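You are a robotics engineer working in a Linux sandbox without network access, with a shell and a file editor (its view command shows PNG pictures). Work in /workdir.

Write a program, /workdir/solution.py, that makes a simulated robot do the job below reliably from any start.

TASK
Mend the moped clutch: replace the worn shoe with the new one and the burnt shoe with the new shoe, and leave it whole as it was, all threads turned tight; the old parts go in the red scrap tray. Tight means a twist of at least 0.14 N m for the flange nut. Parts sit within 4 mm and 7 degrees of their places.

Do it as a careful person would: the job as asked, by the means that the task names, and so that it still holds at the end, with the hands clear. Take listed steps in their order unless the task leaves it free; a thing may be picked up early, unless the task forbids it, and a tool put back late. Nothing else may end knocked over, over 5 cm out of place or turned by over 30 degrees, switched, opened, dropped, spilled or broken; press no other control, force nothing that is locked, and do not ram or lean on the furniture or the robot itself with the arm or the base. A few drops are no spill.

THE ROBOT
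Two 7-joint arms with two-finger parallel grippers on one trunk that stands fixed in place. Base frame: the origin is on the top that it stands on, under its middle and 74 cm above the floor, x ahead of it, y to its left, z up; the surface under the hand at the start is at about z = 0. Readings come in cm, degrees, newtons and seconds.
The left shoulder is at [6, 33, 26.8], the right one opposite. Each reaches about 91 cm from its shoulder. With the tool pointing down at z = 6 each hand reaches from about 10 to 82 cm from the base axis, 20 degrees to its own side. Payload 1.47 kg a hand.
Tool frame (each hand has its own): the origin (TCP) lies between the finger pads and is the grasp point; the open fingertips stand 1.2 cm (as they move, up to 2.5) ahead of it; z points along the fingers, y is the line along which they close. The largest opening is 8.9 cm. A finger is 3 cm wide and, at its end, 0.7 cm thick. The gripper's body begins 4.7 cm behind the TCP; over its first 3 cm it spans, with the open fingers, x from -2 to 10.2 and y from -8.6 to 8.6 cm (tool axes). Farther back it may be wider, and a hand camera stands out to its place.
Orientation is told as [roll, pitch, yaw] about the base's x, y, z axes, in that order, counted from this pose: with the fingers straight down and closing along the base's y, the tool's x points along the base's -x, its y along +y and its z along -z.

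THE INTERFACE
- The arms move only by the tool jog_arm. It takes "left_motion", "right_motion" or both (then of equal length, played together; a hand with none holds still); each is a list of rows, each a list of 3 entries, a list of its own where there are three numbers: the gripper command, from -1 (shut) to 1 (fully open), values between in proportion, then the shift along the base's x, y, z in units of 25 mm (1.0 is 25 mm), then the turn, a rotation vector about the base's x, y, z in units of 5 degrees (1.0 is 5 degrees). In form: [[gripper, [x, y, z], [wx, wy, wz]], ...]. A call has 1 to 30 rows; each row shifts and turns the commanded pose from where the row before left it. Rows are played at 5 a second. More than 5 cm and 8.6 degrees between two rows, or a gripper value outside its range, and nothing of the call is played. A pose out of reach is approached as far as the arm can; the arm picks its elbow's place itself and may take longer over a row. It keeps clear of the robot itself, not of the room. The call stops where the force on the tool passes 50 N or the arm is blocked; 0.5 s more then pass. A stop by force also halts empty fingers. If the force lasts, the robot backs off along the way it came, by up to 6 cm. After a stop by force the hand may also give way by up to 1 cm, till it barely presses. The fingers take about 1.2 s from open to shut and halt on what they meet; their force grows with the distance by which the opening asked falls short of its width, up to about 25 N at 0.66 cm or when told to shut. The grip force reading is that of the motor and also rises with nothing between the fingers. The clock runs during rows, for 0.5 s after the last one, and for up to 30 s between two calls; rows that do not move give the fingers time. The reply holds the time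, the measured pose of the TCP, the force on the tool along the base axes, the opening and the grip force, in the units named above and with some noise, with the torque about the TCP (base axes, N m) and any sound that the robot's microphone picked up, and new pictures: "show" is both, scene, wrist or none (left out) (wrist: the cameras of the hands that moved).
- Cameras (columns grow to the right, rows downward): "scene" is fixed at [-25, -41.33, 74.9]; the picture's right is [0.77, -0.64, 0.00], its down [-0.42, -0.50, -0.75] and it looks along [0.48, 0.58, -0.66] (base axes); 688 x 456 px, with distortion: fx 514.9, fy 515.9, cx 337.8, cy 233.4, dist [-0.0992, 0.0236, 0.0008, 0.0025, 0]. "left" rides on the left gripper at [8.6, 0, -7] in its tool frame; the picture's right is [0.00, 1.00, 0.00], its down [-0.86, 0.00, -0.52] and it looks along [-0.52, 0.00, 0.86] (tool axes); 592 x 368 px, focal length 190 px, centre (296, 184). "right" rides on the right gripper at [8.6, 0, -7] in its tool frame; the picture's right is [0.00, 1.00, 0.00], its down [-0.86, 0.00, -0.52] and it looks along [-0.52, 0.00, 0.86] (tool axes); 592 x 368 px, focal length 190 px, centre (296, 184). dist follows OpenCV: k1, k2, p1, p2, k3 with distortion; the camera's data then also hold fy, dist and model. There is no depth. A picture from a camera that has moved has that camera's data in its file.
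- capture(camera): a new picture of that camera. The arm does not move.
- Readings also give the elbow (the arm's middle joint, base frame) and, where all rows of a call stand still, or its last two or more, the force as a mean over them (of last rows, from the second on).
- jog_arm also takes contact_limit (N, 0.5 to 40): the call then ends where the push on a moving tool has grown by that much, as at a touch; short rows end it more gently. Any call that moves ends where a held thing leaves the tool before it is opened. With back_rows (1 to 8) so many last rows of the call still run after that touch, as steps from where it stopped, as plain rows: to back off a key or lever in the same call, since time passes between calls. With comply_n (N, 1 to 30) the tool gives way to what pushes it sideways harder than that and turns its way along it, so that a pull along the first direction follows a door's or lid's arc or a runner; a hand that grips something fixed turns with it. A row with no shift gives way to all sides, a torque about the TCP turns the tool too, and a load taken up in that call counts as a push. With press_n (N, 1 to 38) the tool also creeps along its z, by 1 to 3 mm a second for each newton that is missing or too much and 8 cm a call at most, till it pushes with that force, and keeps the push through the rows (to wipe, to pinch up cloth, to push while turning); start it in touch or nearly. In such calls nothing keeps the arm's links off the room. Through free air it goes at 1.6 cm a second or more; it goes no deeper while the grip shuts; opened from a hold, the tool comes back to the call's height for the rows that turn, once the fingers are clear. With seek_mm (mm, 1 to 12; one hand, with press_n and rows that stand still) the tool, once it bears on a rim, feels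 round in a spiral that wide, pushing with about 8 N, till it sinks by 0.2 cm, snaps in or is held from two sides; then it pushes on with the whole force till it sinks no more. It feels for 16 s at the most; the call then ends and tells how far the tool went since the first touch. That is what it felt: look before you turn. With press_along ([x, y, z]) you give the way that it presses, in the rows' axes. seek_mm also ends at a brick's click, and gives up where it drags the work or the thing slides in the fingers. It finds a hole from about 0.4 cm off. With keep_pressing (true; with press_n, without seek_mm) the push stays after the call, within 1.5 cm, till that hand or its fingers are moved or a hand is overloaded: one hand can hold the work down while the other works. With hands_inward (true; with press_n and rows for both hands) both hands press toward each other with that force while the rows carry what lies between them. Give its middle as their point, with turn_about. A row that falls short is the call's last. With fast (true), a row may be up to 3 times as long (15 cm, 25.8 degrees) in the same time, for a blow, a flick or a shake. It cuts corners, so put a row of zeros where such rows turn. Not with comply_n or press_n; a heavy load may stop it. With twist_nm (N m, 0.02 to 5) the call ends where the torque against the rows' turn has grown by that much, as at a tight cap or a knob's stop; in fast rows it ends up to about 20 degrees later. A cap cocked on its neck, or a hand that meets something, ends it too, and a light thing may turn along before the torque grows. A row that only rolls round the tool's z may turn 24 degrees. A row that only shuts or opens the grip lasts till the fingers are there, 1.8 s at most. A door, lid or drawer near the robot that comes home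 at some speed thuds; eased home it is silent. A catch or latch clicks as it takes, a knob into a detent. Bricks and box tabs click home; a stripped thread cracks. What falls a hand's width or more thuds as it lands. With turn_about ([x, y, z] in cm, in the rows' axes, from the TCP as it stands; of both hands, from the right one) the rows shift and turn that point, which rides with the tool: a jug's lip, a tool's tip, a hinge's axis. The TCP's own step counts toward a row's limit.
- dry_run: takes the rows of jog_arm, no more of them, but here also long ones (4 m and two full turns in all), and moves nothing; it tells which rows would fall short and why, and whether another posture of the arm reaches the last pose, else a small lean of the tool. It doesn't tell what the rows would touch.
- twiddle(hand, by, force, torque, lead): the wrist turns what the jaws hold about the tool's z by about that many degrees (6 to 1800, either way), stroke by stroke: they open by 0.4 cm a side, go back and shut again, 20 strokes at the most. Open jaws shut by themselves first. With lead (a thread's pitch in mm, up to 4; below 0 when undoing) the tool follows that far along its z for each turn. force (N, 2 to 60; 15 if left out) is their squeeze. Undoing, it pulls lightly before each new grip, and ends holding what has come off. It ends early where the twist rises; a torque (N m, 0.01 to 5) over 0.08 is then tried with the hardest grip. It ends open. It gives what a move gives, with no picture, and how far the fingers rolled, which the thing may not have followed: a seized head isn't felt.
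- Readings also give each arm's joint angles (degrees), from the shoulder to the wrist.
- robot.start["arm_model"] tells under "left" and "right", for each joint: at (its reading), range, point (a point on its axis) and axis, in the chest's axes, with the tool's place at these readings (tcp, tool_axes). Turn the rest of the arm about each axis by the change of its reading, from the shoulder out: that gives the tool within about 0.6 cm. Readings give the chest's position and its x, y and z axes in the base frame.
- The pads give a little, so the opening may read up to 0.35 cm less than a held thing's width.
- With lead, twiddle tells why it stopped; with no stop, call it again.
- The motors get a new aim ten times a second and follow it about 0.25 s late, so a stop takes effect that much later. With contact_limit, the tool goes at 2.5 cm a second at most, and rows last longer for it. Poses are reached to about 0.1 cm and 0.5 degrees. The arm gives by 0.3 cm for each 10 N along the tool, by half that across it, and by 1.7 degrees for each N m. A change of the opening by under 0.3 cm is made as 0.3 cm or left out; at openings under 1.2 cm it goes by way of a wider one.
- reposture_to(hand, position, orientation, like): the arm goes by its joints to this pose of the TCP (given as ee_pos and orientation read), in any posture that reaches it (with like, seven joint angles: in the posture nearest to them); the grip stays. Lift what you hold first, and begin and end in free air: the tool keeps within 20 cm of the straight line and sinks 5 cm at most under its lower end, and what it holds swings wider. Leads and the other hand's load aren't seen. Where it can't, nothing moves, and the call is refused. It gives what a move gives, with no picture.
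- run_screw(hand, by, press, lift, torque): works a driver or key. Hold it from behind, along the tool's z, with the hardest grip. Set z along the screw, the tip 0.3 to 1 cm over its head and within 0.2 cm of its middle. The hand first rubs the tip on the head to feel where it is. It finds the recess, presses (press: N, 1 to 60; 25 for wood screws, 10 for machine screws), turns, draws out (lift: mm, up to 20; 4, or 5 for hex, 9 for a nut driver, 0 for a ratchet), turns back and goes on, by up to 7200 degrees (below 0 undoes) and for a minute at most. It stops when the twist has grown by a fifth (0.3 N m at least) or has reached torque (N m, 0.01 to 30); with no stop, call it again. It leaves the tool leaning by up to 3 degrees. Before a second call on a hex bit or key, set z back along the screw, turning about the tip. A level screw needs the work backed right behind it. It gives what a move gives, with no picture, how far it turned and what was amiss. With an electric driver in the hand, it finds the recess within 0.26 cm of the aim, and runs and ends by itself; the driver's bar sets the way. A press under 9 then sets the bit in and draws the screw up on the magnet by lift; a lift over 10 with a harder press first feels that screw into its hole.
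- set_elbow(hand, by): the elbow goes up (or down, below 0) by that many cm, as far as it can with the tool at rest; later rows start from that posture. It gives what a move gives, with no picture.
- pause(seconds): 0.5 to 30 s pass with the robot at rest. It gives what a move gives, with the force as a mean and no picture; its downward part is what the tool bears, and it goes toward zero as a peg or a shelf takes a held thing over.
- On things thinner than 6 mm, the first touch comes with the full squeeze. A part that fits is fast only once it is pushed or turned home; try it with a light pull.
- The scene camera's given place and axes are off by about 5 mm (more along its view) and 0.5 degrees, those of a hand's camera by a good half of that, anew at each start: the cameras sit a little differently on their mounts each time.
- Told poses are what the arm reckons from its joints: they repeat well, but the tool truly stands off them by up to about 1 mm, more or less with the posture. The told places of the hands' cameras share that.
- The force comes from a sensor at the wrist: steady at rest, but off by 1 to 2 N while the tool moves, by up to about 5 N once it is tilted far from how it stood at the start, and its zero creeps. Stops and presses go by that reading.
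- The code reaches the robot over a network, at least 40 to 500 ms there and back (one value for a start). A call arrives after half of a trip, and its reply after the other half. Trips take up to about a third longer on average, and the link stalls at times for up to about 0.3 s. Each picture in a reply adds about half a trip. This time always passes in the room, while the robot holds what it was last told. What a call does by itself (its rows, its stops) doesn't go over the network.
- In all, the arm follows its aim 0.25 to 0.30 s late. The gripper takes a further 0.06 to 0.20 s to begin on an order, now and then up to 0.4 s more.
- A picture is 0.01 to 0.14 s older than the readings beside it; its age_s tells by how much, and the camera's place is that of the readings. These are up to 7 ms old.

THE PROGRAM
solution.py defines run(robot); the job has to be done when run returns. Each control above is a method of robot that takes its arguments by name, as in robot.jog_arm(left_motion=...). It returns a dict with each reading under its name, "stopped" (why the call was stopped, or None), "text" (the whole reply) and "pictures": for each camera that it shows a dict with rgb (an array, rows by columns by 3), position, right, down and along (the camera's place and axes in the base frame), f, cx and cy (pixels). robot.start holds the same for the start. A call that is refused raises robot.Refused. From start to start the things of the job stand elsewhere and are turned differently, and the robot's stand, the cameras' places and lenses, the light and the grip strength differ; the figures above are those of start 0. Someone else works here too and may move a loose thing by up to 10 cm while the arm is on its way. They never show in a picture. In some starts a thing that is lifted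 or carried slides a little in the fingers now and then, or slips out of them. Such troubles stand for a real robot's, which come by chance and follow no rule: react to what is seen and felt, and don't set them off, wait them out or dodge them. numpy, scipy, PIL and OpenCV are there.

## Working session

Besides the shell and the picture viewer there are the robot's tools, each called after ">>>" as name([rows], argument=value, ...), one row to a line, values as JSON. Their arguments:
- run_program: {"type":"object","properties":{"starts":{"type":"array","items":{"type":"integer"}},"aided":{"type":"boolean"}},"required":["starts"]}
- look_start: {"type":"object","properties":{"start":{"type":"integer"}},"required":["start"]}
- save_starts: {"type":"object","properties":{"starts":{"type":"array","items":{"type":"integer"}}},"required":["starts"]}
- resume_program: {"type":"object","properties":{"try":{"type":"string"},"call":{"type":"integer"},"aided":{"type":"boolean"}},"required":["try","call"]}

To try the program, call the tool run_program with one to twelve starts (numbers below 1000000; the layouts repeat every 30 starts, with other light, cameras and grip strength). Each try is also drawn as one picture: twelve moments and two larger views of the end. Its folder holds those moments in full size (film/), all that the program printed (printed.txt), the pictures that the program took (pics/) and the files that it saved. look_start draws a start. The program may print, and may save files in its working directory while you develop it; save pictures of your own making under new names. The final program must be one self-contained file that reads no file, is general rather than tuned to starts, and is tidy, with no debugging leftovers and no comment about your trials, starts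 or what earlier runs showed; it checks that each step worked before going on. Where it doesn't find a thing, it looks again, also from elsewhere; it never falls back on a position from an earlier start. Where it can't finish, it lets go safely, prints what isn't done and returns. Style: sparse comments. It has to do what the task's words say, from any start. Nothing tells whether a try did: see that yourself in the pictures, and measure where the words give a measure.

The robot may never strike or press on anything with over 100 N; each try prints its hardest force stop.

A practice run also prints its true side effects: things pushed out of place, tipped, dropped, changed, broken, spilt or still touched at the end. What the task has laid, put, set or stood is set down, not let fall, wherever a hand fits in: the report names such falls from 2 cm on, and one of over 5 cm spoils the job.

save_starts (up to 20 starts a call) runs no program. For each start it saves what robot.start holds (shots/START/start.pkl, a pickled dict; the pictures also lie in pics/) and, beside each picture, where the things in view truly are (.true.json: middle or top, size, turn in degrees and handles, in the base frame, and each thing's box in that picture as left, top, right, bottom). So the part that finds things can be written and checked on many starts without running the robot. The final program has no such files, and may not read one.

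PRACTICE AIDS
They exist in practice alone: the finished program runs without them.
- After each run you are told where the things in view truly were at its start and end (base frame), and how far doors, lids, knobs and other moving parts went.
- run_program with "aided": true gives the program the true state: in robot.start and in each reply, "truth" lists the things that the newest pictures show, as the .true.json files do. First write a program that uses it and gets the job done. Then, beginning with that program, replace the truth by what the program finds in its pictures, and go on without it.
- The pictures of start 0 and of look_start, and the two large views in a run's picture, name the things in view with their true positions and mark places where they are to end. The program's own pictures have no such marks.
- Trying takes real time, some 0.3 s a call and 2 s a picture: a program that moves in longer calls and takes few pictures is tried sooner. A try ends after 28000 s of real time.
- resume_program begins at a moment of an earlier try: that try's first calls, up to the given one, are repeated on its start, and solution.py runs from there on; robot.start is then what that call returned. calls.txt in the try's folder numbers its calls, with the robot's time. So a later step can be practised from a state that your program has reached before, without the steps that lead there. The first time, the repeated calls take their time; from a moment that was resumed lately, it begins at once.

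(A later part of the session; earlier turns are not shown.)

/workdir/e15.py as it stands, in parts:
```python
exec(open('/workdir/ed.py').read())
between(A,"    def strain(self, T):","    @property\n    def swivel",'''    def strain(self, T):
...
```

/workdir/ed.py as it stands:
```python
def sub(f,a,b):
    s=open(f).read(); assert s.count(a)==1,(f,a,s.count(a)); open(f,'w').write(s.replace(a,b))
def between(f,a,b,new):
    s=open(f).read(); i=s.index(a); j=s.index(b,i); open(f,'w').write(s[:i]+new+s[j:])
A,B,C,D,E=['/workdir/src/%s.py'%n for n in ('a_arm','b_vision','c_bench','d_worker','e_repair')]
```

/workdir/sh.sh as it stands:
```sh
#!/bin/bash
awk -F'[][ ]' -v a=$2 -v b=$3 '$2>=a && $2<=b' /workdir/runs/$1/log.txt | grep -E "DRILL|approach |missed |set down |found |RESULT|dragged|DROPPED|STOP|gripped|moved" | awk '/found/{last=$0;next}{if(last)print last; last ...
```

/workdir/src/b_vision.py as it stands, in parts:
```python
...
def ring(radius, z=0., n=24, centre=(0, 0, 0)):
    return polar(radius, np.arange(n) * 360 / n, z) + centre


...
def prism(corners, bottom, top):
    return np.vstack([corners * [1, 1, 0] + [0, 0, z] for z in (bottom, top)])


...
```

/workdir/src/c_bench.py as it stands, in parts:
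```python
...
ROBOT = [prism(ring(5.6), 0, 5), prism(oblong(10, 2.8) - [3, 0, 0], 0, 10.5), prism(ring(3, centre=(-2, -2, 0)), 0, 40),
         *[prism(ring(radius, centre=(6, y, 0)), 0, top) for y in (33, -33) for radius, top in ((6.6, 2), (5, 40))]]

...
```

View /workdir/v/a.png

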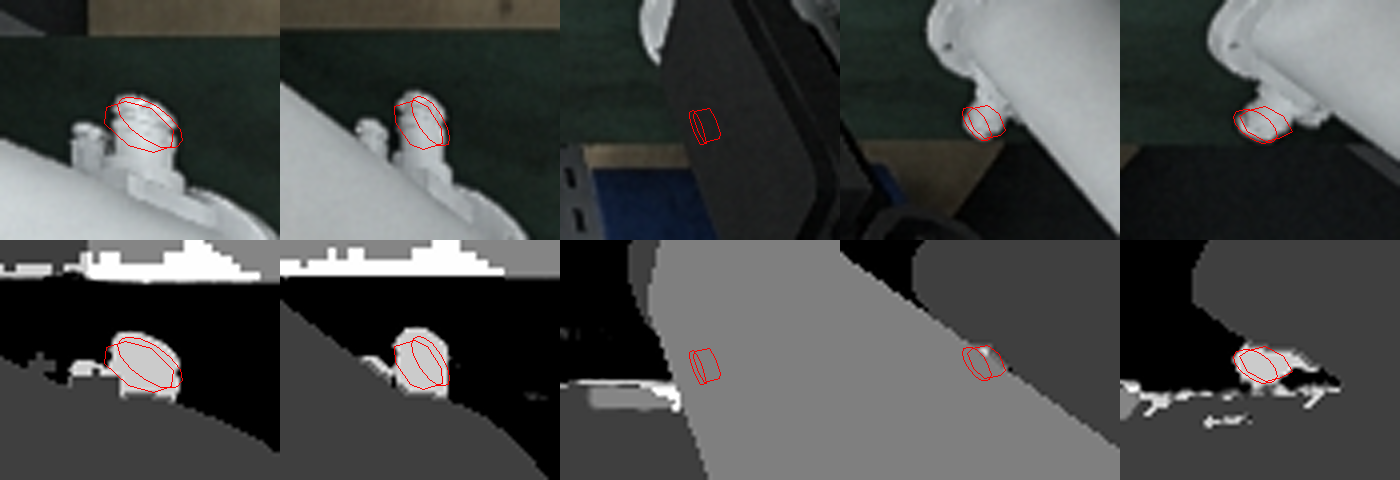

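```bash
cd /workdir && python - <<'EOF'
exec(open('/workdir/ed.py').read())
sub(C,"""         *[prism(ring(radius, centre=(6, y, 0)), 0, top) for y in (33, -33) for radius, top in ((6.6, 2), (5, 40))]]""",
"""         *[prism(ring(radius, centre=(x, y, 0)), 0, top)
           for y in (33, -33) for x, radius, top in ((6, 6.6, 2), (6, 5, 40), (0, 4, 5))]]""")
EOF
./sh.sh 051_start131 880 1343 150 | sed 's/spring //'; echo; ./sh.sh 051_start2 840 1171 150| sed 's/spring //'
```

```text
[883 1780] ===== DRILL tumble spring
[916 1831] found 1.14 [31.24 8.18 0.52] yaw 34 tilt 135  ([31.2, 8.2, 0.5], -146.0, 135)
[918 1847] approach 67.1 100 6.05 (31.76 7.41 2.61 y124.1 t0.0,0.0)
[921 1856] gripped 6.15 0.05 [-0.4 0.2 0.1]
[931 1872] set down 0.06 (35.82 5.81 0.57 y35.6 t-17.2,-96.1) (35.55 5.61 2.75 y-146.0 t25.2,-37.3)
[964 1921] found 1.07 [36.18 5.98 0.52] yaw 124 tilt 135  ([36.2, 6.1, 0.5], -56.0, 93)
[966 1936] approach 71.36 97 6.05 (36.53 6.21 2.86 y-145.9 t8.4,-12.4)
[969 1944] STOP stopped in row 2 (left hand): the held thing left the tool; the comman [36.93, 5.55, 3.7] 0.0
[970 1946] missed 0.0 0.09
[1003 1993] found 1.07 [35.46 8.33 0.52] yaw -70 tilt 90  ([35.5, 8.4, 0.5], -62.0, 93)
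[1006 2009] approach 86.75 74 6.05 (34.75 7.95 2.31 y28.2 t0.0,0.0)
[1009 2017] gripped 6.12 0.04 [-0.2 0.4 0. ]
[1020 2036] set down 0.04 (10.03 -10.02 0.26 y-121.8 t-13.0,-21.4) (10.96 -10.61 2.24 y-31.7 t34.3,55.4)
[1076 2117] found 1.21 [ 10.08 -10.06 0.52] yaw -121 tilt 180  ([10.0, -10.0, 0.5], -122.0, 180)
[1078 2129] approach 73.62 88 6.05 (11.49 -10.91 2.36 y149.0 t7.7,12.9)
[1081 2137] missed 0.0 0.0
[1108 2174] found 1.16 [ 18.36 -13.04 1.26] yaw 69 tilt 9  ([18.2, -13.0, 0.5], -112.0, 180)
[1110 2187] approach 18.8 488 6.05 (18.30 -13.01 2.24 y158.6 t-0.2,0.1)
[1113 2195] gripped 6.12 -0.02 [-0.3 0.3 -0.1]
[1118 2206] set down 0.01 (16.03 -11.97 0.87 y158.7 t1.0,-0.4) (15.88 -12.19 2.32 y-111.3 t9.4,-3.6)
[1148 2244] found 1.22 [ 16.04 -12.05 0.52] yaw -21 tilt 180  ([16.0, -11.9, 0.5], -21.0, 180)
[1158 2266] approach 89.3 103 6.05 (15.78 -12.71 2.63 y68.7 t0.0,0.0)
[1161 2274] gripped 6.12 -0.02 [-0.5 0. 0. ]
[1174 2293] set down 0.07 (34.13 6.15 0.96 y-36.4 t-36.4,27.1) (34.51 6.67 2.55 y53.7 t-36.5,27.0)
[1207 2346] found 1.15 [34.06 5.9 0.52] yaw -36 tilt 135  ([34.0, 5.9, 0.5], -36.0, 135)
[1209 2365] approach 69.61 97 6.05 (33.81 5.56 2.86 y54.1 t-12.2,8.8)
[1212 2373] gripped 6.15 -0.0 [-0.3 0.2 0. ]
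[1245 2414] set down 0.03 (32.19 6.20 0.55 y154.0 t77.2,-46.2) (32.69 6.88 2.50 y54.3 t-48.8,35.1)
[1278 2465] found 1.09 [31.98 5.68 0.52] yaw -40 tilt 90  ([31.9, 5.7, 0.5], -36.0, 93)
[1280 2482] approach 40.74 82 6.05 (31.52 5.03 2.31 y54.6 t-0.0,-0.0)
[1283 2490] gripped 6.12 -0.01 [ 0.1 0.1 -0.2]
[1288 2497] STOP stopped in row 3 (left hand): the held thing left the tool; the comman [20.83, 2.43, 5.78] 1.33
[1288 2497] DROPPED (21.90 3.24 4.00 y176.7 t81.6,-42.9) 1.33
[1328 2556] found 1.26 [21.37 3.96 0.52] yaw 111 tilt 0  ([21.3, 4.0, 0.5], -69.0, 0)
[1330 2570] approach 31.2 2 1.04 (20.68 5.73 2.72 y111.4 t0.0,0.0)
[1334 2580] gripped 1.05 -0.03 [0.1 0.1 0.1]
[1338 2589] set down 0.02 (16.07 -12.01 0.02 y171.2 t-0.1,0.0) (14.17 -11.73 2.71 y171.3 t0.2,0.2)
[1343 2596] RESULT (135, 0.9) ok ([15.9, -12.0, 0.5], -9.0, 0) 812

[840 1543] approach 3.3 2 1.04 (36.15 -23.22 2.72 y160.1 t0.0,0.0)
[844 1551] gripped 1.04 -0.04 [-0.2 1.1 -0.3]
[850 1558] ===== DRILL tumble spring
[871 1595] found 1.08 [36.82 -2.94 0.52] yaw -58 tilt 135  ([36.8, -3.1, 0.5], -59.0, 135)
[873 1605] approach 152.48 21 1.04 (36.81 -2.95 2.60 y-58.1 t0.0,0.0)
[876 1613] gripped 1.04 -0.0 [-0.5 1. -0.1]
[881 1626] set down -0.07 (35.84 -22.15 0.83 y107.0 t13.1,-42.9) (36.21 -22.06 2.54 y106.8 t-0.2,-0.1)
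[918 1675] found 1.07 [ 36.08 -21.79 0.52] yaw 107 tilt 135  ([36.2, -22.0, 0.5], 107.0, 135)
[924 1694] approach 76.34 84 6.05 (36.48 -21.67 2.86 y-163.3 t4.3,-14.4)
[929 1704] STOP stopped in row 4 (left hand): the force on the tool passed its limit a [36.38, -21.53, 2.77] 1.04
[932 1709] approach 76.34 84 6.05 (36.48 -21.67 2.86 y-163.3 t4.3,-14.4)
[935 1717] missed 0.0 0.08
[972 1765] found 1.03 [ 26.63 -27. 0.52] yaw -20 tilt 90  ([26.6, -27.2, 0.5], -28.0, 93)
[978 1784] approach 109.52 24 1.04 (29.04 -28.25 2.72 y153.0 t0.0,-0.0)
[982 1792] gripped 1.04 -0.01 [-0.4 1.1 -0.4]
[988 1808] set down 0.02 (43.75 37.77 0.56 y-147.2 t95.7,-20.8) (42.73 40.37 2.74 y-57.0 t-0.2,-0.2)
[1026 1855] found 0.99 [44.17 38.21 0.52] yaw 112 tilt 90  ([44.2, 38.1, 0.5], 122.0, 93)
[1028 1871] approach 95.77 82 1.04 (44.18 38.22 2.62 y122.0 t0.0,0.0)
[1031 1878] gripped 1.04 -0.02 [-0.9 0.2 -0.6]
[1036 1888] set down -0.01 (42.06 39.71 0.52 y-106.2 t74.9,58.1) (42.00 40.25 2.60 y-177.7 t0.0,-0.1)
[1069 1930] found 1.01 [42.16 40.37 0.52] yaw -171 tilt 90  ([42.2, 40.2, 0.5], -178.0, 93)
[1071 1942] approach 95.71 61 1.04 (42.15 40.39 2.62 y-177.6 t0.0,0.0)
[1074 1949] gripped 1.04 0.07 [-0.6 0.9 -0.5]
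[1080 1964] set down -0.02 (35.70 -22.13 0.50 y-114.1 t16.7,88.9) (36.26 -22.05 2.67 y92.5 t-0.1,-0.2)
[1113 2010] found 0.98 [ 36.2 -21.97 0.52] yaw 90 tilt 90  ([36.3, -22.1, 0.5], 92.0, 93)
[1115 2025] approach 40.62 77 6.05 (37.00 -21.93 2.31 y-177.5 t0.0,0.0)
[1118 2032] gripped 6.11 -0.05 [-1.1 0.9 0. ]
[1129 2049] set down 0.06 (33.85 -8.09 0.32 y-57.0 t-16.4,25.4) (33.13 -8.53 2.33 y-147.0 t32.7,-50.3)
[1156 2089] found 1.19 [33.43 -8.15 0.52] yaw 123 tilt 0  ([33.4, -8.3, 0.5], 123.0, 0)
[1158 2101] approach 56.0 2 1.04 (32.39 -6.56 2.72 y123.1 t0.0,0.0)
[1162 2110] gripped 1.04 0.02 [-0.6 1.1 -0.7]
[1166 2119] set down -0.0 (10.03 9.98 0.00 y-57.1 t-0.2,-0.1) (9.00 11.55 2.74 y122.7 t-0.2,0.2)
[1171 2125] RESULT (135, 0.9) ok ([10.0, 9.9, 0.5], 123.0, 0) 563
```

```bash
cd /workdir; ls; cat final.sh mk3.sh; wc -l src/*.py
```

```text
c1.py
cases.txt
devlib.py
dl.sh
e1.py
e10.py
e11.py
e12.py
e13.py
e14.py
e15.py
e16.py
e17.py
e18.py
e2.py
e3.py
e4.py
e5.py
e6.py
e7.py
e8.py
e9.py
ed.py
elib.py
elist.pkl
final.sh
g1.py
g2.py
g3.py
geo.py
k1.py
k2.py
k3.py
lib.py
lint.py
mk.sh
mk2.sh
mk3.sh
mont.py
o1.py
old
ortho.py
p1.py
p2.py
p3.py
p4.py
p5.py
pics
plib.py
runs
se.py
sh.sh
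shoes_list.txt
shots
show.py
solution.py
src
start0
t1.py
t10.py
t11.py
t12.py
t13.py
t14.py
t15.py
t16.py
t17.py
t18.py
t19.py
t2.py
t20.py
t21.py
t22.py
t23.py
t24.py
t25.py
t26.py
t27.py
t28.py
t29.py
t3.py
t30.py
t31.py
t32.py
t33.py
t34.py
t35.py
t36.py
t37.py
t38.py
t39.py
t4.py
t40.py
t41.py
t42.py
t43.py
t44.py
t5.py
t6.py
t7.py
t8.py
t9.py
truth.py
v
x1.py
x2.py
x3.py
x4.py
x5.py
xdrill.py
xdrill2.py
xins.py
#!/bin/bash
cd /workdir; cat src/a_arm.py src/b_vision.py src/c_bench.py src/d_worker.py src/e_repair.py src/f_run.py | grep -v '^ *note(' > solution.py
python -c "import ast;ast.parse(open('/workdir/solution.py').read())"; grep -n "note(\|fmt(" solution.py; wc -l solution.py
#!/bin/bash
# usage: mk3.sh last [run_folder state_number]
cd /workdir; cat src/a_arm.py src/b_vision.py src/c_bench.py src/d_worker.py src/e_repair.py src/dev.py > solution.py
echo "LAST = $1" >> solution.py
if [ -n "$2" ]; then f=runs/$2/state$(printf %02d $3).txt; echo "STATE = '$(tail -1 $f)'" >> solution.py; echo "resume $2 at call $(head -1 $f)"; else echo "STATE = None" >> solution.py; fi
python -c "import ast;ast.parse(open('/workdir/solution.py').read())"; python -m pyflakes solution.py 2>/dev/null
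exit 0
   328 src/a_arm.py
   476 src/b_vision.py
   158 src/c_bench.py
   549 src/d_worker.py
    99 src/dev.py
     8 src/dev0.py
   298 src/e_repair.py
    16 src/f_run.py
  1932 total
```

```bash
cd /workdir; cat src/a_arm.py
```

```text
"""Replaces both shoes of the moped clutch with the left arm, guided by its hand camera.

Lengths are in cm, angles in degrees, and poses are 4 x 4 matrices in the base frame.
"""
import itertools
from contextlib import suppress
from functools import cached_property, partial

import cv2
import numpy as np
from scipy.ndimage import gaussian_filter1d
from scipy.sparse import csgraph, csr_matrix
from scipy.spatial import ConvexHull
from scipy.spatial.distance import cdist
from scipy.spatial.transform import Rotation


class Mishap(Exception):
    """A step did not work out."""


class FellShort(Mishap):
    """The arm could not follow its path."""


class Dropped(Mishap):
    """The held part has left the fingers."""


# ---------------------------------------------------------------- poses

DOWN = np.diag([-1., 1., -1., 1.])
EYE = np.eye(4)
inv = np.linalg.inv
norm = np.linalg.norm


def spin(vector):
    T = np.eye(4)
    T[:3, :3] = cv2.Rodrigues(np.radians(np.array(vector, float)))[0]
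    return T


def pose(x=0., y=0., z=0., yaw=0.):
    T = spin([0, 0, yaw])
    T[:3, 3] = x, y, z
    return T


def tool(x, y, z, yaw, pitch=0.):
    return pose(x, y, z, yaw) @ spin([0, pitch, 0]) @ DOWN


def nudge(six):
    return pose(*six[:3]) @ spin(six[3:])


def raised(T, by):
    return pose(z=by) @ T


def at_height(T, z):
    return raised(T, z - T[2, 3])


def apply(T, points):
    return np.asarray(points, float) @ T[:3, :3].T + T[:3, 3]


def wrap(angle, period=360):
    return (angle + period / 2) % period - period / 2


def polar(radius, angle, z=0.):
    a = np.radians(angle)
    return np.stack(np.broadcast_arrays(radius * np.cos(a), radius * np.sin(a), z), -1)


def yaw_of(T):
    return np.degrees(np.arctan2(-T[0, 1], T[1, 1]))


def tilt_of(T):
    return np.degrees(np.arccos(np.clip(T[2, 2], -1, 1)))


def level(T):
    return pose(*T[:3, 3], yaw_of(T))


def apart(A, B):
    return norm(A[:2, 3] - B[:2, 3])


def difference(A, B):
    """Shift and rotation vector from A to B along the base axes."""
    return B[:3, 3] - A[:3, 3], np.degrees(cv2.Rodrigues(B[:3, :3] @ A[:3, :3].T)[0].ravel())


def line(A, B, step=2.5, turn=8.):
    shift, rotation = difference(A, B)
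    n = int(max(1, np.ceil(norm(shift) / step), np.ceil(norm(rotation) / turn)))
    return [pose(*(A[:3, 3] + shift * k / n)) @ spin(rotation * k / n) @ pose(*-A[:3, 3]) @ A
            for k in range(1, n + 1)]


def angles_of(T):
    R = T @ DOWN
    return np.degrees([np.arctan2(R[2, 1], R[2, 2]), -np.arcsin(R[2, 0]), np.arctan2(R[1, 0], R[0, 0])])


# ---------------------------------------------------------------- the arm

OPEN = 8.9
WRIST = pose(z=-25)


def fingertip(width):
    return np.interp(width, [0, 2, 4, 6, OPEN], [2.48, 2.52, 2.45, 2.11, 1.25])


def finger_points(width, side):
    tip = fingertip(width)
    profile = [(0, tip), (.7, tip), (1.4, tip - 1), (2.1, -2.3), (3.1, -3.3), (4.2, -4.6), (0, -4.6)]
    return np.array([(x, side * (width / 2 + y), z) for x in (-1.4, -.5, .5, 1.4) for y, z in profile])


def hand_points(width):
    """Points on the underside of the gripper, its camera and the wrist, in the tool frame."""
    body = [(x, y, -4.7) for x in np.linspace(-2, 10.2, 9) for y in np.linspace(-3, 3, 5)]
    wrist = [polar(5.2, np.arange(0, 360, 20), z) for z in (-9, -14, -19, -24, -29)]
    return np.vstack([finger_points(width, 1), finger_points(width, -1), body, [(10.5, -3, -9), (10.5, 3, -9)], *wrist])


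class Arm:
    def __init__(self, robot, hand):
        self.robot, self.hand, self.reply = robot, hand, robot.start
        model = self.reply['arm_model'][hand]
        self.shoulder = (np.array(model['point'][0]) @ self.reply['chest axes'] + self.reply['chest position'])[:2]
        self.sense = np.sign(model['axis'][0][2])
        self.aim, self.opening, self.held_width = self.pose, self.width, 0

    def reading(self, name):
        return np.array(self.reply[f'{self.hand}_{name}'], float)

    @property
    def pose(self):
        roll, pitch, yaw = self.reading('orientation')
        return pose(*self.reading('ee_pos'), yaw) @ spin([0, pitch, 0]) @ spin([roll, 0, 0]) @ DOWN

    @property
    def z(self):
        return self.reading('ee_pos')[2]

    @property
    def width(self):
        return float(self.reading('width'))

    # ---- postures

    def bearing(self, T):
        """Distance and direction from the shoulder."""
        x, y = T[:2, 3] - self.shoulder
        return np.hypot(x, y), np.degrees(np.arctan2(y, x))

    def roll(self, T):
        """The last joint's angle at T with the elbow upright."""
        return wrap(yaw_of(T) - self.bearing(T @ WRIST)[1] - 180)

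    def over(self, T, z, roll=0, nearest=0):
        """The tool pointing down at height z over T, but no nearer to the shoulder than nearest."""
        reach, bearing = self.bearing(T)
        return tool(*self.shoulder + polar(max(reach, nearest), bearing)[:2], z, bearing + 180 + roll)

    def strain(self, T):
        """Grows as the wrist gets too near or far, straightens or bends sideways, and as the last joint nears its end."""
        wrist = T @ WRIST
        reach, bearing = self.bearing(wrist)
        forearm = pose(yaw=bearing) @ spin([0, 24 - 1.85 * wrist[2, 3], 0])
        outward, sideways, _ = T[:3, 2] @ forearm[:3, :3]
        return (1.2 * max(0, 22 - reach, reach - 67) ** 2 + 1200 * max(0, outward + .33) ** 2 + 15 * sideways ** 2
                + (self.roll(T) / 105) ** 6)

    @property
    def wrist_flipped(self):
        return self.reading('joint angles')[5] < 0

    @property
    def swivel(self):
        """How far the arm is from its posture with the elbow upright."""
        joints = self.reading('joint angles')
        return max(abs(joints[2]), abs(joints[4]) - 60, 180 * self.wrist_flipped)

    # ---- moves

    def call(self, name, **arguments):
        """Runs a control and returns why it stopped, or ''."""
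        self.reply = getattr(self.robot, name)(**arguments)
        stopped = self.reply['stopped'] or ''
        shift, rotation = difference(self.aim, self.pose)
        if stopped or norm(shift) > .3 or norm(rotation) > 1.5:
            self.aim = self.pose
        else:  # moving the aim part of the way to the reading works off a steady error without hunting
            self.aim = pose(*(self.aim[:3, 3] + .5 * shift)) @ spin(.4 * rotation) @ pose(*-self.aim[:3, 3]) @ self.aim
        if self.held_width and (self.width < min(.25, self.held_width / 2) or 'left the tool' in stopped):
            self.held_width = 0
            raise Dropped('a part slipped out of the fingers')
        return stopped

    def rows(self, path):
        command = float(np.clip(2 * self.opening / OPEN - 1, -1, 1))
        steps = [difference(A, B) for A, B in zip([self.aim] + path, path)]
        return {self.hand + '_motion': [[command, (shift / 2.5).tolist(), (turn / 5).tolist()] for shift, turn in steps]}

    def play(self, path, **options):
        rows, self.aim = self.rows(path), path[-1]
        return self.call('jog_arm', **rows, **options)

    def follow(self, path, **options):
        """Plays a list of poses; True if a touch ended it."""
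        catch_ups = 2
        while path:
            part, path = path[:30], path[30:]
            stopped = self.play(part, **options)
            if stopped and 'left the tool' not in stopped:
                if 'contact_limit' in options:
                    return True
                raise (FellShort if 'near the other' in stopped else Mishap)(f'the arm was stopped ({stopped})')
            gaps = [max(norm(shift), norm(rotation) / 4) for shift, rotation in (difference(self.pose, T) for T in part)]
            if gaps[-1] > 1 and (stopped or not options):
                note('   lag', gaps[-1], fmt(self.pose), self.reading('joint angles').round())
                k, catch_ups = int(np.argmin(gaps)), catch_ups - 1
                if catch_ups < 0 or gaps[k] > 6 or norm(self.reading('wrist_force')) > 15:
                    raise FellShort('the arm did not get to its place')
                path = line(self.aim, part[k], .7, 3) + part[k + 1:] + path
        return False

    def lean_along(self, path):
        """Plays poses that lean far a few at a time, and lifts the elbow whenever it swings out."""
        for k in range(0, len(path), 3):
            self.follow(path[k:k + 3])
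            if self.swivel > 30:
                with suppress(self.robot.Refused):
                    self.call('set_elbow', hand=self.hand, by=20)

    def reaches(self, path):
        try:
            reply = self.robot.dry_run(**self.rows(path[::-1][::int(np.ceil(len(path) / 30))][::-1]))
        except self.robot.Refused:
            return False
        return 'fall short' not in reply['text']

    def go(self, goal, step=2.5):
        self.follow(line(self.aim, goal, step))

    def settle(self, goal, within=.04, limit=10):
        for _ in range(5):
            shift, rotation = difference(self.pose, goal)
            if norm(shift[:2]) < within and abs(shift[2]) < .15 and norm(rotation) < .5:
                break
            if self.follow(line(self.aim, goal, .5, 3), contact_limit=limit):
                break

    def lower(self, goal, limit=3., step=.25):
        """Goes to goal, slowly at the end; True if it touched something on the way."""
        path = line(self.aim, goal, step)
        slow = min(len(path) - 1, 3)
        if slow:
            path = path[:-slow] + line(path[-slow - 1], goal, .1)
        return self.follow(path, contact_limit=limit)

    def grip(self, opening):
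        self.opening, self.held_width = opening, 0
        self.play([self.aim] * 2)
        return self.width

    def reposture(self, goal, most=180):
        """Goes to goal and brings the elbow upright, in stages of at most that angle so that the hand keeps its place."""
        reach, bearing = self.bearing(goal @ WRIST)
        joints, upright = [0, 1, 2, 4, 6], [self.sense * bearing, 2 * reach - goal[2, 3] - 72, 0, 0, self.roll(goal)]
        for stages in range(1 if self.wrist_flipped else int(self.swivel / 25) + 1, 0, -1):
            if self.swivel > most * stages:
                raise FellShort('the elbow does not come upright')
            like = self.reading('joint angles')
            like[5] = abs(like[5])
            like[joints] += (upright - like[joints]) / stages
            self.aim = goal
            try:
                self.call('reposture_to', hand=self.hand, position=goal[:3, 3].tolist(),
                          orientation=angles_of(goal).tolist(), like=like.tolist())
                note('   reposture', like.round(), self.reading('joint angles').round(), self.reply['stopped'])
            except self.robot.Refused as reason:
                self.aim = self.pose
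                if stages == 1:
                    raise FellShort(f'the {self.hand} arm could not change its posture ({reason})')

    # ---- ways, given as reach, bearing, the tool's turn against the bearing, its lean and its height

    def unfold(self, T):
        reach, bearing = self.bearing(T)
        last_joint = wrap(self.roll(T) + self.reading('joint angles')[6] - self.roll(self.pose))
        turn = last_joint + 180 + wrap(yaw_of(T) - bearing - last_joint - 180)
        return np.array([reach, bearing, turn, *difference(DOWN, inv(level(T)) @ T)[1], T[2, 3]])

    def fold(self, way):
        """The poses along a way."""
        T = np.tile(EYE, (len(way), 1, 1))
        yaws = Rotation.from_rotvec(np.outer(way[:, 1] + way[:, 2], [0, 0, 1]), degrees=True)
        T[:, :3, :3] = (yaws * Rotation.from_rotvec(way[:, 3:6], degrees=True)).as_matrix()
        T[:, :3, 3] = polar(way[:, 0], way[:, 1], way[:, 6]) + [*self.shoulder, 0]
        return T @ DOWN

    @staticmethod
    def spans(A, B):
        """Level distance and angle between stations of a way."""
        change = B - A
        return (np.hypot(change[..., 0], np.radians(change[..., 1]) * (A + B)[..., 0] / 2),
                abs(change[..., 1] + change[..., 2]) + norm(change[..., 3:6], axis=-1))

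    def pace(self, way, step, turn=8.):
        """A way in even stages of at most that step (one, or one for each leg) and turn."""
        distance, angle = self.spans(way[:-1], way[1:])
        times = np.r_[0, np.maximum(np.hypot(distance, np.diff(way[:, 6])) / step, angle / turn).cumsum()]
        stages = np.linspace(0, times[-1], int(times[-1]) + 2)
        return np.transpose([np.interp(stages, times, column) for column in way.T])

    def sweep(self, goal, step):
        return list(self.fold(self.pace(np.array([self.unfold(self.aim), self.unfold(goal)]), step))[1:])
```

```bash
cd /workdir; sed -n 1,290p src/d_worker.py
```

```text
# ---------------------------------------------------------------- handling

BENCH = (-8, 56, -40, 50)
AHEAD = pose(z=-3.2)
LOOKOUTS = [tool(26, 18, 30, 0, 31), tool(24, -6, 30, 0, 31), tool(36, -10, 29, 180), tool(36, 12, 29, 180),
            tool(33, 34, 29, 180), tool(28, 22, 29, 90), tool(16, 10, 29, 130), tool(28, -16, 29, 90)]
LEANS = [DOWN @ spin([roll, pitch, 0]) for roll in range(-52, 53, 13) for pitch in range(-65, 66, 5)]


class Worker:
    """Looks for parts and moves them with the left arm."""

    def __init__(self, robot):
        self.robot = robot
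        self.arm = Arm(robot, 'left')
        self.camera_error = EYE
        self.parts, self.chance = [], np.random.default_rng(0)
        self.floor = self.plate = self.tray = self.held_by = None

    @property
    def load(self):
        return next((part for part in self.parts if part.holder is self.arm), None)

    def solids(self, but=()):
        return [solid for part in self.parts if part not in but and part.holder not in but for solid in part.solids]

    def look(self):
        picture = self.robot.capture(camera='left')['pictures']['left']
        return View(picture, self.camera_error, self.arm.pose, self.arm.width)

    # ---- getting about

    def glide(self, goal, end=None):
        arm, leaning = self.arm, tilt_of(goal @ DOWN) > 35
        self.floor.update(self.solids(but=[arm]))
        with suppress(FellShort):
            for path in Route(arm, self.floor, self.load, goal).paths():
                low = max(T[2, 3] for T in path) < max(30, goal[2, 3], arm.z) + 2
                awkward = leaning and max(map(arm.strain, path)) > max(arm.strain(arm.aim), 20) + 10
                if low and not awkward and arm.reaches(path + ([] if end is None else line(goal, end))):
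                    note('   path', len(path), ' '.join('%.0f' % T[2, 3] for T in path) if self.load else '')
                    (arm.lean_along if leaning else arm.follow)(path)
                    note('   at', fmt(arm.pose), arm.reading('joint angles').round())
                    return True
        return False

    def rise(self, z):
        """Goes up to z at least; after the first few cm the tool also turns straight down."""
        arm = self.arm
        clear, top = raised(arm.aim, np.clip(z - arm.z, 0, 3)), at_height(level(arm.aim), max(arm.z, z)) @ DOWN
        with suppress(FellShort):
            arm.follow(line(arm.aim, clear) + line(clear, top))

    def straighten(self):
        """Brings the elbow upright again, at the nearest place that is easy for the arm."""
        arm = self.arm
        self.floor.update(self.solids(but=[arm]))
        easy = arm.over(arm.aim, arm.z, np.clip(arm.roll(arm.aim), -130, 130), 24)
        lift = self.floor.lift(easy[None], Route(arm, self.floor, self.load, easy).points, np.array([9]), 3.3)[0]
        easy = raised(easy, max(lift + 2, 0))
        with suppress(FellShort):
            if arm.swivel < 120 and self.glide(easy):
                return arm.reposture(easy, 35)
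        self.rise(28)
        arm.reposture(arm.over(self.plate.pose, 30))

    def travel(self, goal, end=None):
        """Goes to goal over everything in the way; False if goal, or end after it, is out of reach."""
        if self.arm.swivel < (65 if self.load else 40) and self.glide(goal, end):
            return True
        if self.arm.swivel < 15:
            return False
        self.straighten()
        return self.glide(goal, end)

    def must_travel(self, goal):
        if not self.travel(goal):
            raise Mishap('there is no way to a place that the hand has to get to')

    def overviews(self):
        """Pictures of the whole bench from above."""
        arm = self.arm
        self.rise(30)
        if not self.load:
            arm.opening = OPEN
        arm.reposture(LOOKOUTS[0])
        for lookout in LOOKOUTS:
            path = arm.sweep(lookout, 4.5)
            if arm.reaches(path):
                arm.follow(path)
                yield self.look()

    # ---- finding things

    def sightings(self, shape, views, area=BENCH, height=0., cell=.3):
        """Distinct poses at which the views show a shape, the surest first."""
        found = []
        for view in views:
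            for score, T in spot(shape, view, area, height, cell):
                hiding = [apply(T, solid) for solid in shape.solids + shape.covers]
                fit = Fit([(shape, EYE)], [view], T, (.5, .5, 0, 0, 0, 6), hiding, (4, 3, 2, 1.5))
                if fit.good:
                    found.append((score * fit.share ** 2, fit.pose))
        ranked = [T for _, T in sorted(found, key=lambda sighting: -sighting[0])]
        return [T for k, T in enumerate(ranked) if all(apart(T, other) > shape.spacing / 2 for other in ranked[:k])]

    def refit(self, part, views, spread, reaches=(6, 4, 2.5, 1.5)):
        """Corrects the pose of a part that is about where it is thought to be."""
        fit = Fit([(part.shape, EYE)], views, part.pose, spread, self.solids(), reaches)
        note('refit', part.name, fit, part.pose)
        if fit.good:
            part.place(fit.pose, part.holder)
        return fit.good

    def sight_clutch(self):
        """Takes a picture and sets the clutch where it is for the arm's present posture."""
        view = self.look()
        self.refit(self.plate, [view], (.1, .1, .07, 0, 0, .1))
        return view

    def sight_load(self, view):
        """Finds how the held part sits in the fingers."""
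        part, pinch = self.load, self.arm.pose @ pose(z=1.7)
        shape, held = part.shape, inv(pinch) @ part.pose

        def fitted(offset):
            solids = [apply(pinch @ offset, solid) for solid in shape.solids]
            return Fit([(shape, offset)], [view], pinch, shape.play, solids, (10, 7, 4, 2.5, 1.5)), offset

        fit, offset = fitted(held)
        if not fit.good:
            slides = map(nudge, itertools.product((0, .6, -.6), [0], (0, .5, 1.1), [0], (0, 10, -10), [0]))
            fit, offset = max((fitted(slide @ held @ turn) for slide in slides for turn in shape.turns),
                              key=lambda option: option[0].good * option[0].share * option[0].count)
        note('held', part.name, fit, pinch, fmt(inv(held) @ offset))
        if fit.good:
            part.place(fit.pose @ offset, self.arm)
        return fit.good

    def recognise(self, part, view, reach):
        """Looks in one picture for a loose part within reach of where it was."""
        shape, was = part.shape, part.pose
        if self.refit(part, [view], (.4, .4, .03, 0, 0, 4)):
            return True
        x, y = was[:2, 3]
        twins = [other.pose for other in self.parts if other.shape is shape and other is not part]
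        area = (max(x - reach, BENCH[0]), min(x + reach, BENCH[1]), max(y - reach, BENCH[2]), min(y + reach, BENCH[3]))
        for T in self.sightings(shape, [view], area):
            if all(apart(T, twin) > shape.spacing / 2 for twin in twins):
                part.lay(T, was)
                note('   moved', part.name, fmt(was), fmt(part.pose))
                return True
        return False

    def search(self, part):
        if not any(self.recognise(part, view, 99) for view in self.overviews()):
            raise Mishap(f'the {part.name} is not to be seen')

    def circle(self, T, height, rolls, back=0.):
        """Pictures of a place from several sides."""
        self.floor.update(self.solids(but=[self.arm]))
        stations = [self.arm.over(T, height, roll, 23) @ pose(x=back) for roll in rolls]
        free = [station for station in stations if self.floor.room(apply(station, hand_points(OPEN))) > 0]
        return [self.look() for station in free if self.travel(station)]

    def evidence(self, part, view):
        """For each of the part's hues, how much each pixel speaks for that hue of the part being there."""
        others = [other for other in self.parts if other is not part]
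        known, unknown = view.cover(self.solids(but=[part]) + ROBOT), self.floor.unknown(view)
        ends = view.cover([apply(self.tray.pose, end) for end in TRAY.ends]) & ~view.fingers
        bare, images = ~known & ~unknown, []
        for hue in part.shape.hues:
            alike = view.cover([s for other in others if hue in other.shape.hues for s in other.solids] + ROBOT, 2)
            has = cv2.morphologyEx(view.colours[hue], cv2.MORPH_CLOSE, np.ones((4, 4), np.uint8))
            has = np.maximum(has, .8 * bare * (1 - view.colours['mat']))
            sure = np.where(alike | unknown, .05, 1)
            if hue == 'plain' and ends.any():
                sure = np.where(ends, sure * view.darker(ends), sure)
            if hue in PLATE.hues:
                above = [s for other in others if other is not self.plate for s in other.solids]
                plate = view.cover([apply(self.plate.pose, oblong(4.9, 6.7, .8))], 0) & ~view.cover(above)
                tops = view.cover([solid[solid[:, 2] > solid[:, 2].max() - .1] for solid in above], -1)
                has, sure = np.where(plate, has * view.unlike(plate), has), np.where(plate | tops, 1, sure)
            images.append(np.where(view.fingers, 0, has * sure - (1 - has) * np.where(bare, 1, .5)).astype(np.float32))
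        return images

    def rested(self, shape, T):
        """A pose near T at which a shape lies still on the bare mat, or T where it leans on something."""
        up = max(shape.rests, key=lambda up: up @ T[2, :3])
        turn = np.degrees(np.cross(T[:3, :3] @ up, [0, 0, 1]))
        middle, body = apply(T, shape.middle), apply(T, shape.points)
        level_pose = pose(*middle) @ spin(turn) @ pose(*-middle) @ T
        level_pose = raised(level_pose, -apply(level_pose, shape.points)[:, 2].min())
        moved = abs(apply(level_pose, shape.points) - body)[:, 2].max()
        return level_pose if moved < (.35 if self.floor.under(body, 1).any() else .8) else T

    def examine(self, part, views, reach):
        """Finds how a fallen part lies within reach of where it is thought to be, and how sure that is."""
        shape = part.shape
        self.floor.update(self.solids(but=[part]))
        evidence, found = [self.evidence(part, view) for view in views], []
        for tilt in (0, 90, 180):
            guess, score = match_outline(shape, views, evidence, part.pose, reach, self.floor, tilt)
            for T in (self.rested(shape, guess @ alike) for alike in shape.lookalikes):
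                fit = Fit([(shape, EYE)], views, T, (.3, .3, .3, 5, 5, 5), self.solids(but=[part]), (4, 3, 2, 1.5))
                T = self.rested(shape, fit.pose) if fit.good else T
                doubts = (fit.share < .6 and abs(T[2, 2]) > .9) + sum(T[2, :3] @ was[2, :3] > .7 for was in part.missed_at)
                found.append((score + .5 * max(fit.share - .55, 0) * fit.good - .08 * doubts, score, T))
        _, score, T = max(found, key=lambda option: option[0])
        return T, score

    def unhidden(self, part, views):
        """The views in which nothing stands before a part, or all of them if those are too few."""
        self.floor.update(self.solids(but=[part]))
        middle = apply(part.pose, part.shape.middle)
        clear = [view for view in views if self.floor.room(np.linspace(middle, view.camera[:3, 3], 30)[2:]) >= 0]
        return clear if len(clear) > 1 else views

    def catch_up(self, part, views):
        """Finds the large loose parts again, which may have been moved, so that they are not taken for the part."""
        for other in self.parts:
            if other.upright and other.shape in (SHOE, BELL) and other.shape is not part.shape:
                any(self.recognise(other, view, 10) for view in views)

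    def locate(self, part):
        """Finds a part that may have fallen anywhere: near where it was, about the clutch, or on the whole bench."""
        was, sides, found = at_height(level(part.pose), 0), (130, 45, -45, -130), []
        self.rise(19)
        self.arm.opening = OPEN
        for centre, pictures, reach in ((was, partial(self.circle, was, 19, sides), 22),
                                        (self.plate.pose, partial(self.circle, self.plate.pose, 17, sides, 4), 10),
                                        (was, self.overviews, 45)):
            part.place(centre)
            views = list(pictures())
            self.catch_up(part, views)
            T, score = self.examine(part, views, reach) if len(views) > 1 else (was, 0)
            part.place(T)
            if score > 0 and (not part.upright or part.shape in (NUT, SPRING) or score < .3):
                body = apply(T, part.shape.points)
                views = self.circle(pose(*body.mean(0)), max(body[:, 2].max() + 7, 13), range(-130, 131, 52), 3)
                T, score = self.examine(part, self.unhidden(part, views), 3) if len(views) > 2 else (T, score / 2)
            found.append((score, T))
            if score > .3:
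                break
        score, T = max(found, key=lambda option: option[0])
        part.place(T if score > .1 else was)
        if score <= .1:
            raise Mishap(f'the {part.name} is not to be seen')
        if part.upright:
            part.lay(T, was)

    # ---- picking up and putting down

    def approach(self, part, grips, rise):
        """Brings the hand to rise before the best of the grips that can be had, and returns that grip, if any."""
        arm, options = self.arm, []
        self.floor.update(self.solids(but=[part, part.holder or part]))
        for grip in grips:
            T = part.pose @ grip.pose
            room = self.floor.room(apply(T, grip.hand))
            if room >= 0 and arm.strain(T) < 50:
                options.append((grip.cost + arm.strain(T) + 20 * (grip is not part.grip) + 14 / (room + .25), grip))
        for _, grip in sorted(options, key=lambda option: option[0])[:30]:
            T, arm.opening = part.pose @ grip.pose, grip.opening
            if self.travel(raised(T @ AHEAD, rise - 3.2), T):
                note('approach', part.name, _, len(options), grip.width, fmt(T))
                return grip
        return None

    def grasp(self, part, grip):
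        """Goes down over the part and shuts the fingers; backs off if it is not between them."""
        arm, hover, goal = self.arm, self.arm.aim, part.pose @ grip.pose
        above = at_height(goal @ AHEAD, arm.z)
        arm.follow(line(arm.aim, above) + line(above, goal @ AHEAD, .5), contact_limit=5)
        arm.settle(goal @ AHEAD, .07)
        arm.lower(goal, 4, .35)
        offset, short = inv(arm.pose) @ part.pose, arm.z - goal[2, 3]
        shut = grip.width - 1 if grip.width > 4 else 0  # from a wide opening the fingertips would dig into the mat
        if short < .4 and abs(arm.grip(shut) - grip.width) < .6 and arm.width > .1:
            arm.held_width, part.holder, part.offset, self.held_by = arm.width, arm, offset, grip
            part.missed_at = []
            note('gripped', part.name, arm.width, short, arm.reading('wrist_force'))
            return True
        note('missed', part.name, arm.width, short)
        part.missed_at.append(part.pose)
        arm.grip(grip.opening)
        arm.follow(line(arm.aim, arm.aim @ AHEAD, .8) + line(arm.aim @ AHEAD, hover))
        return False
```

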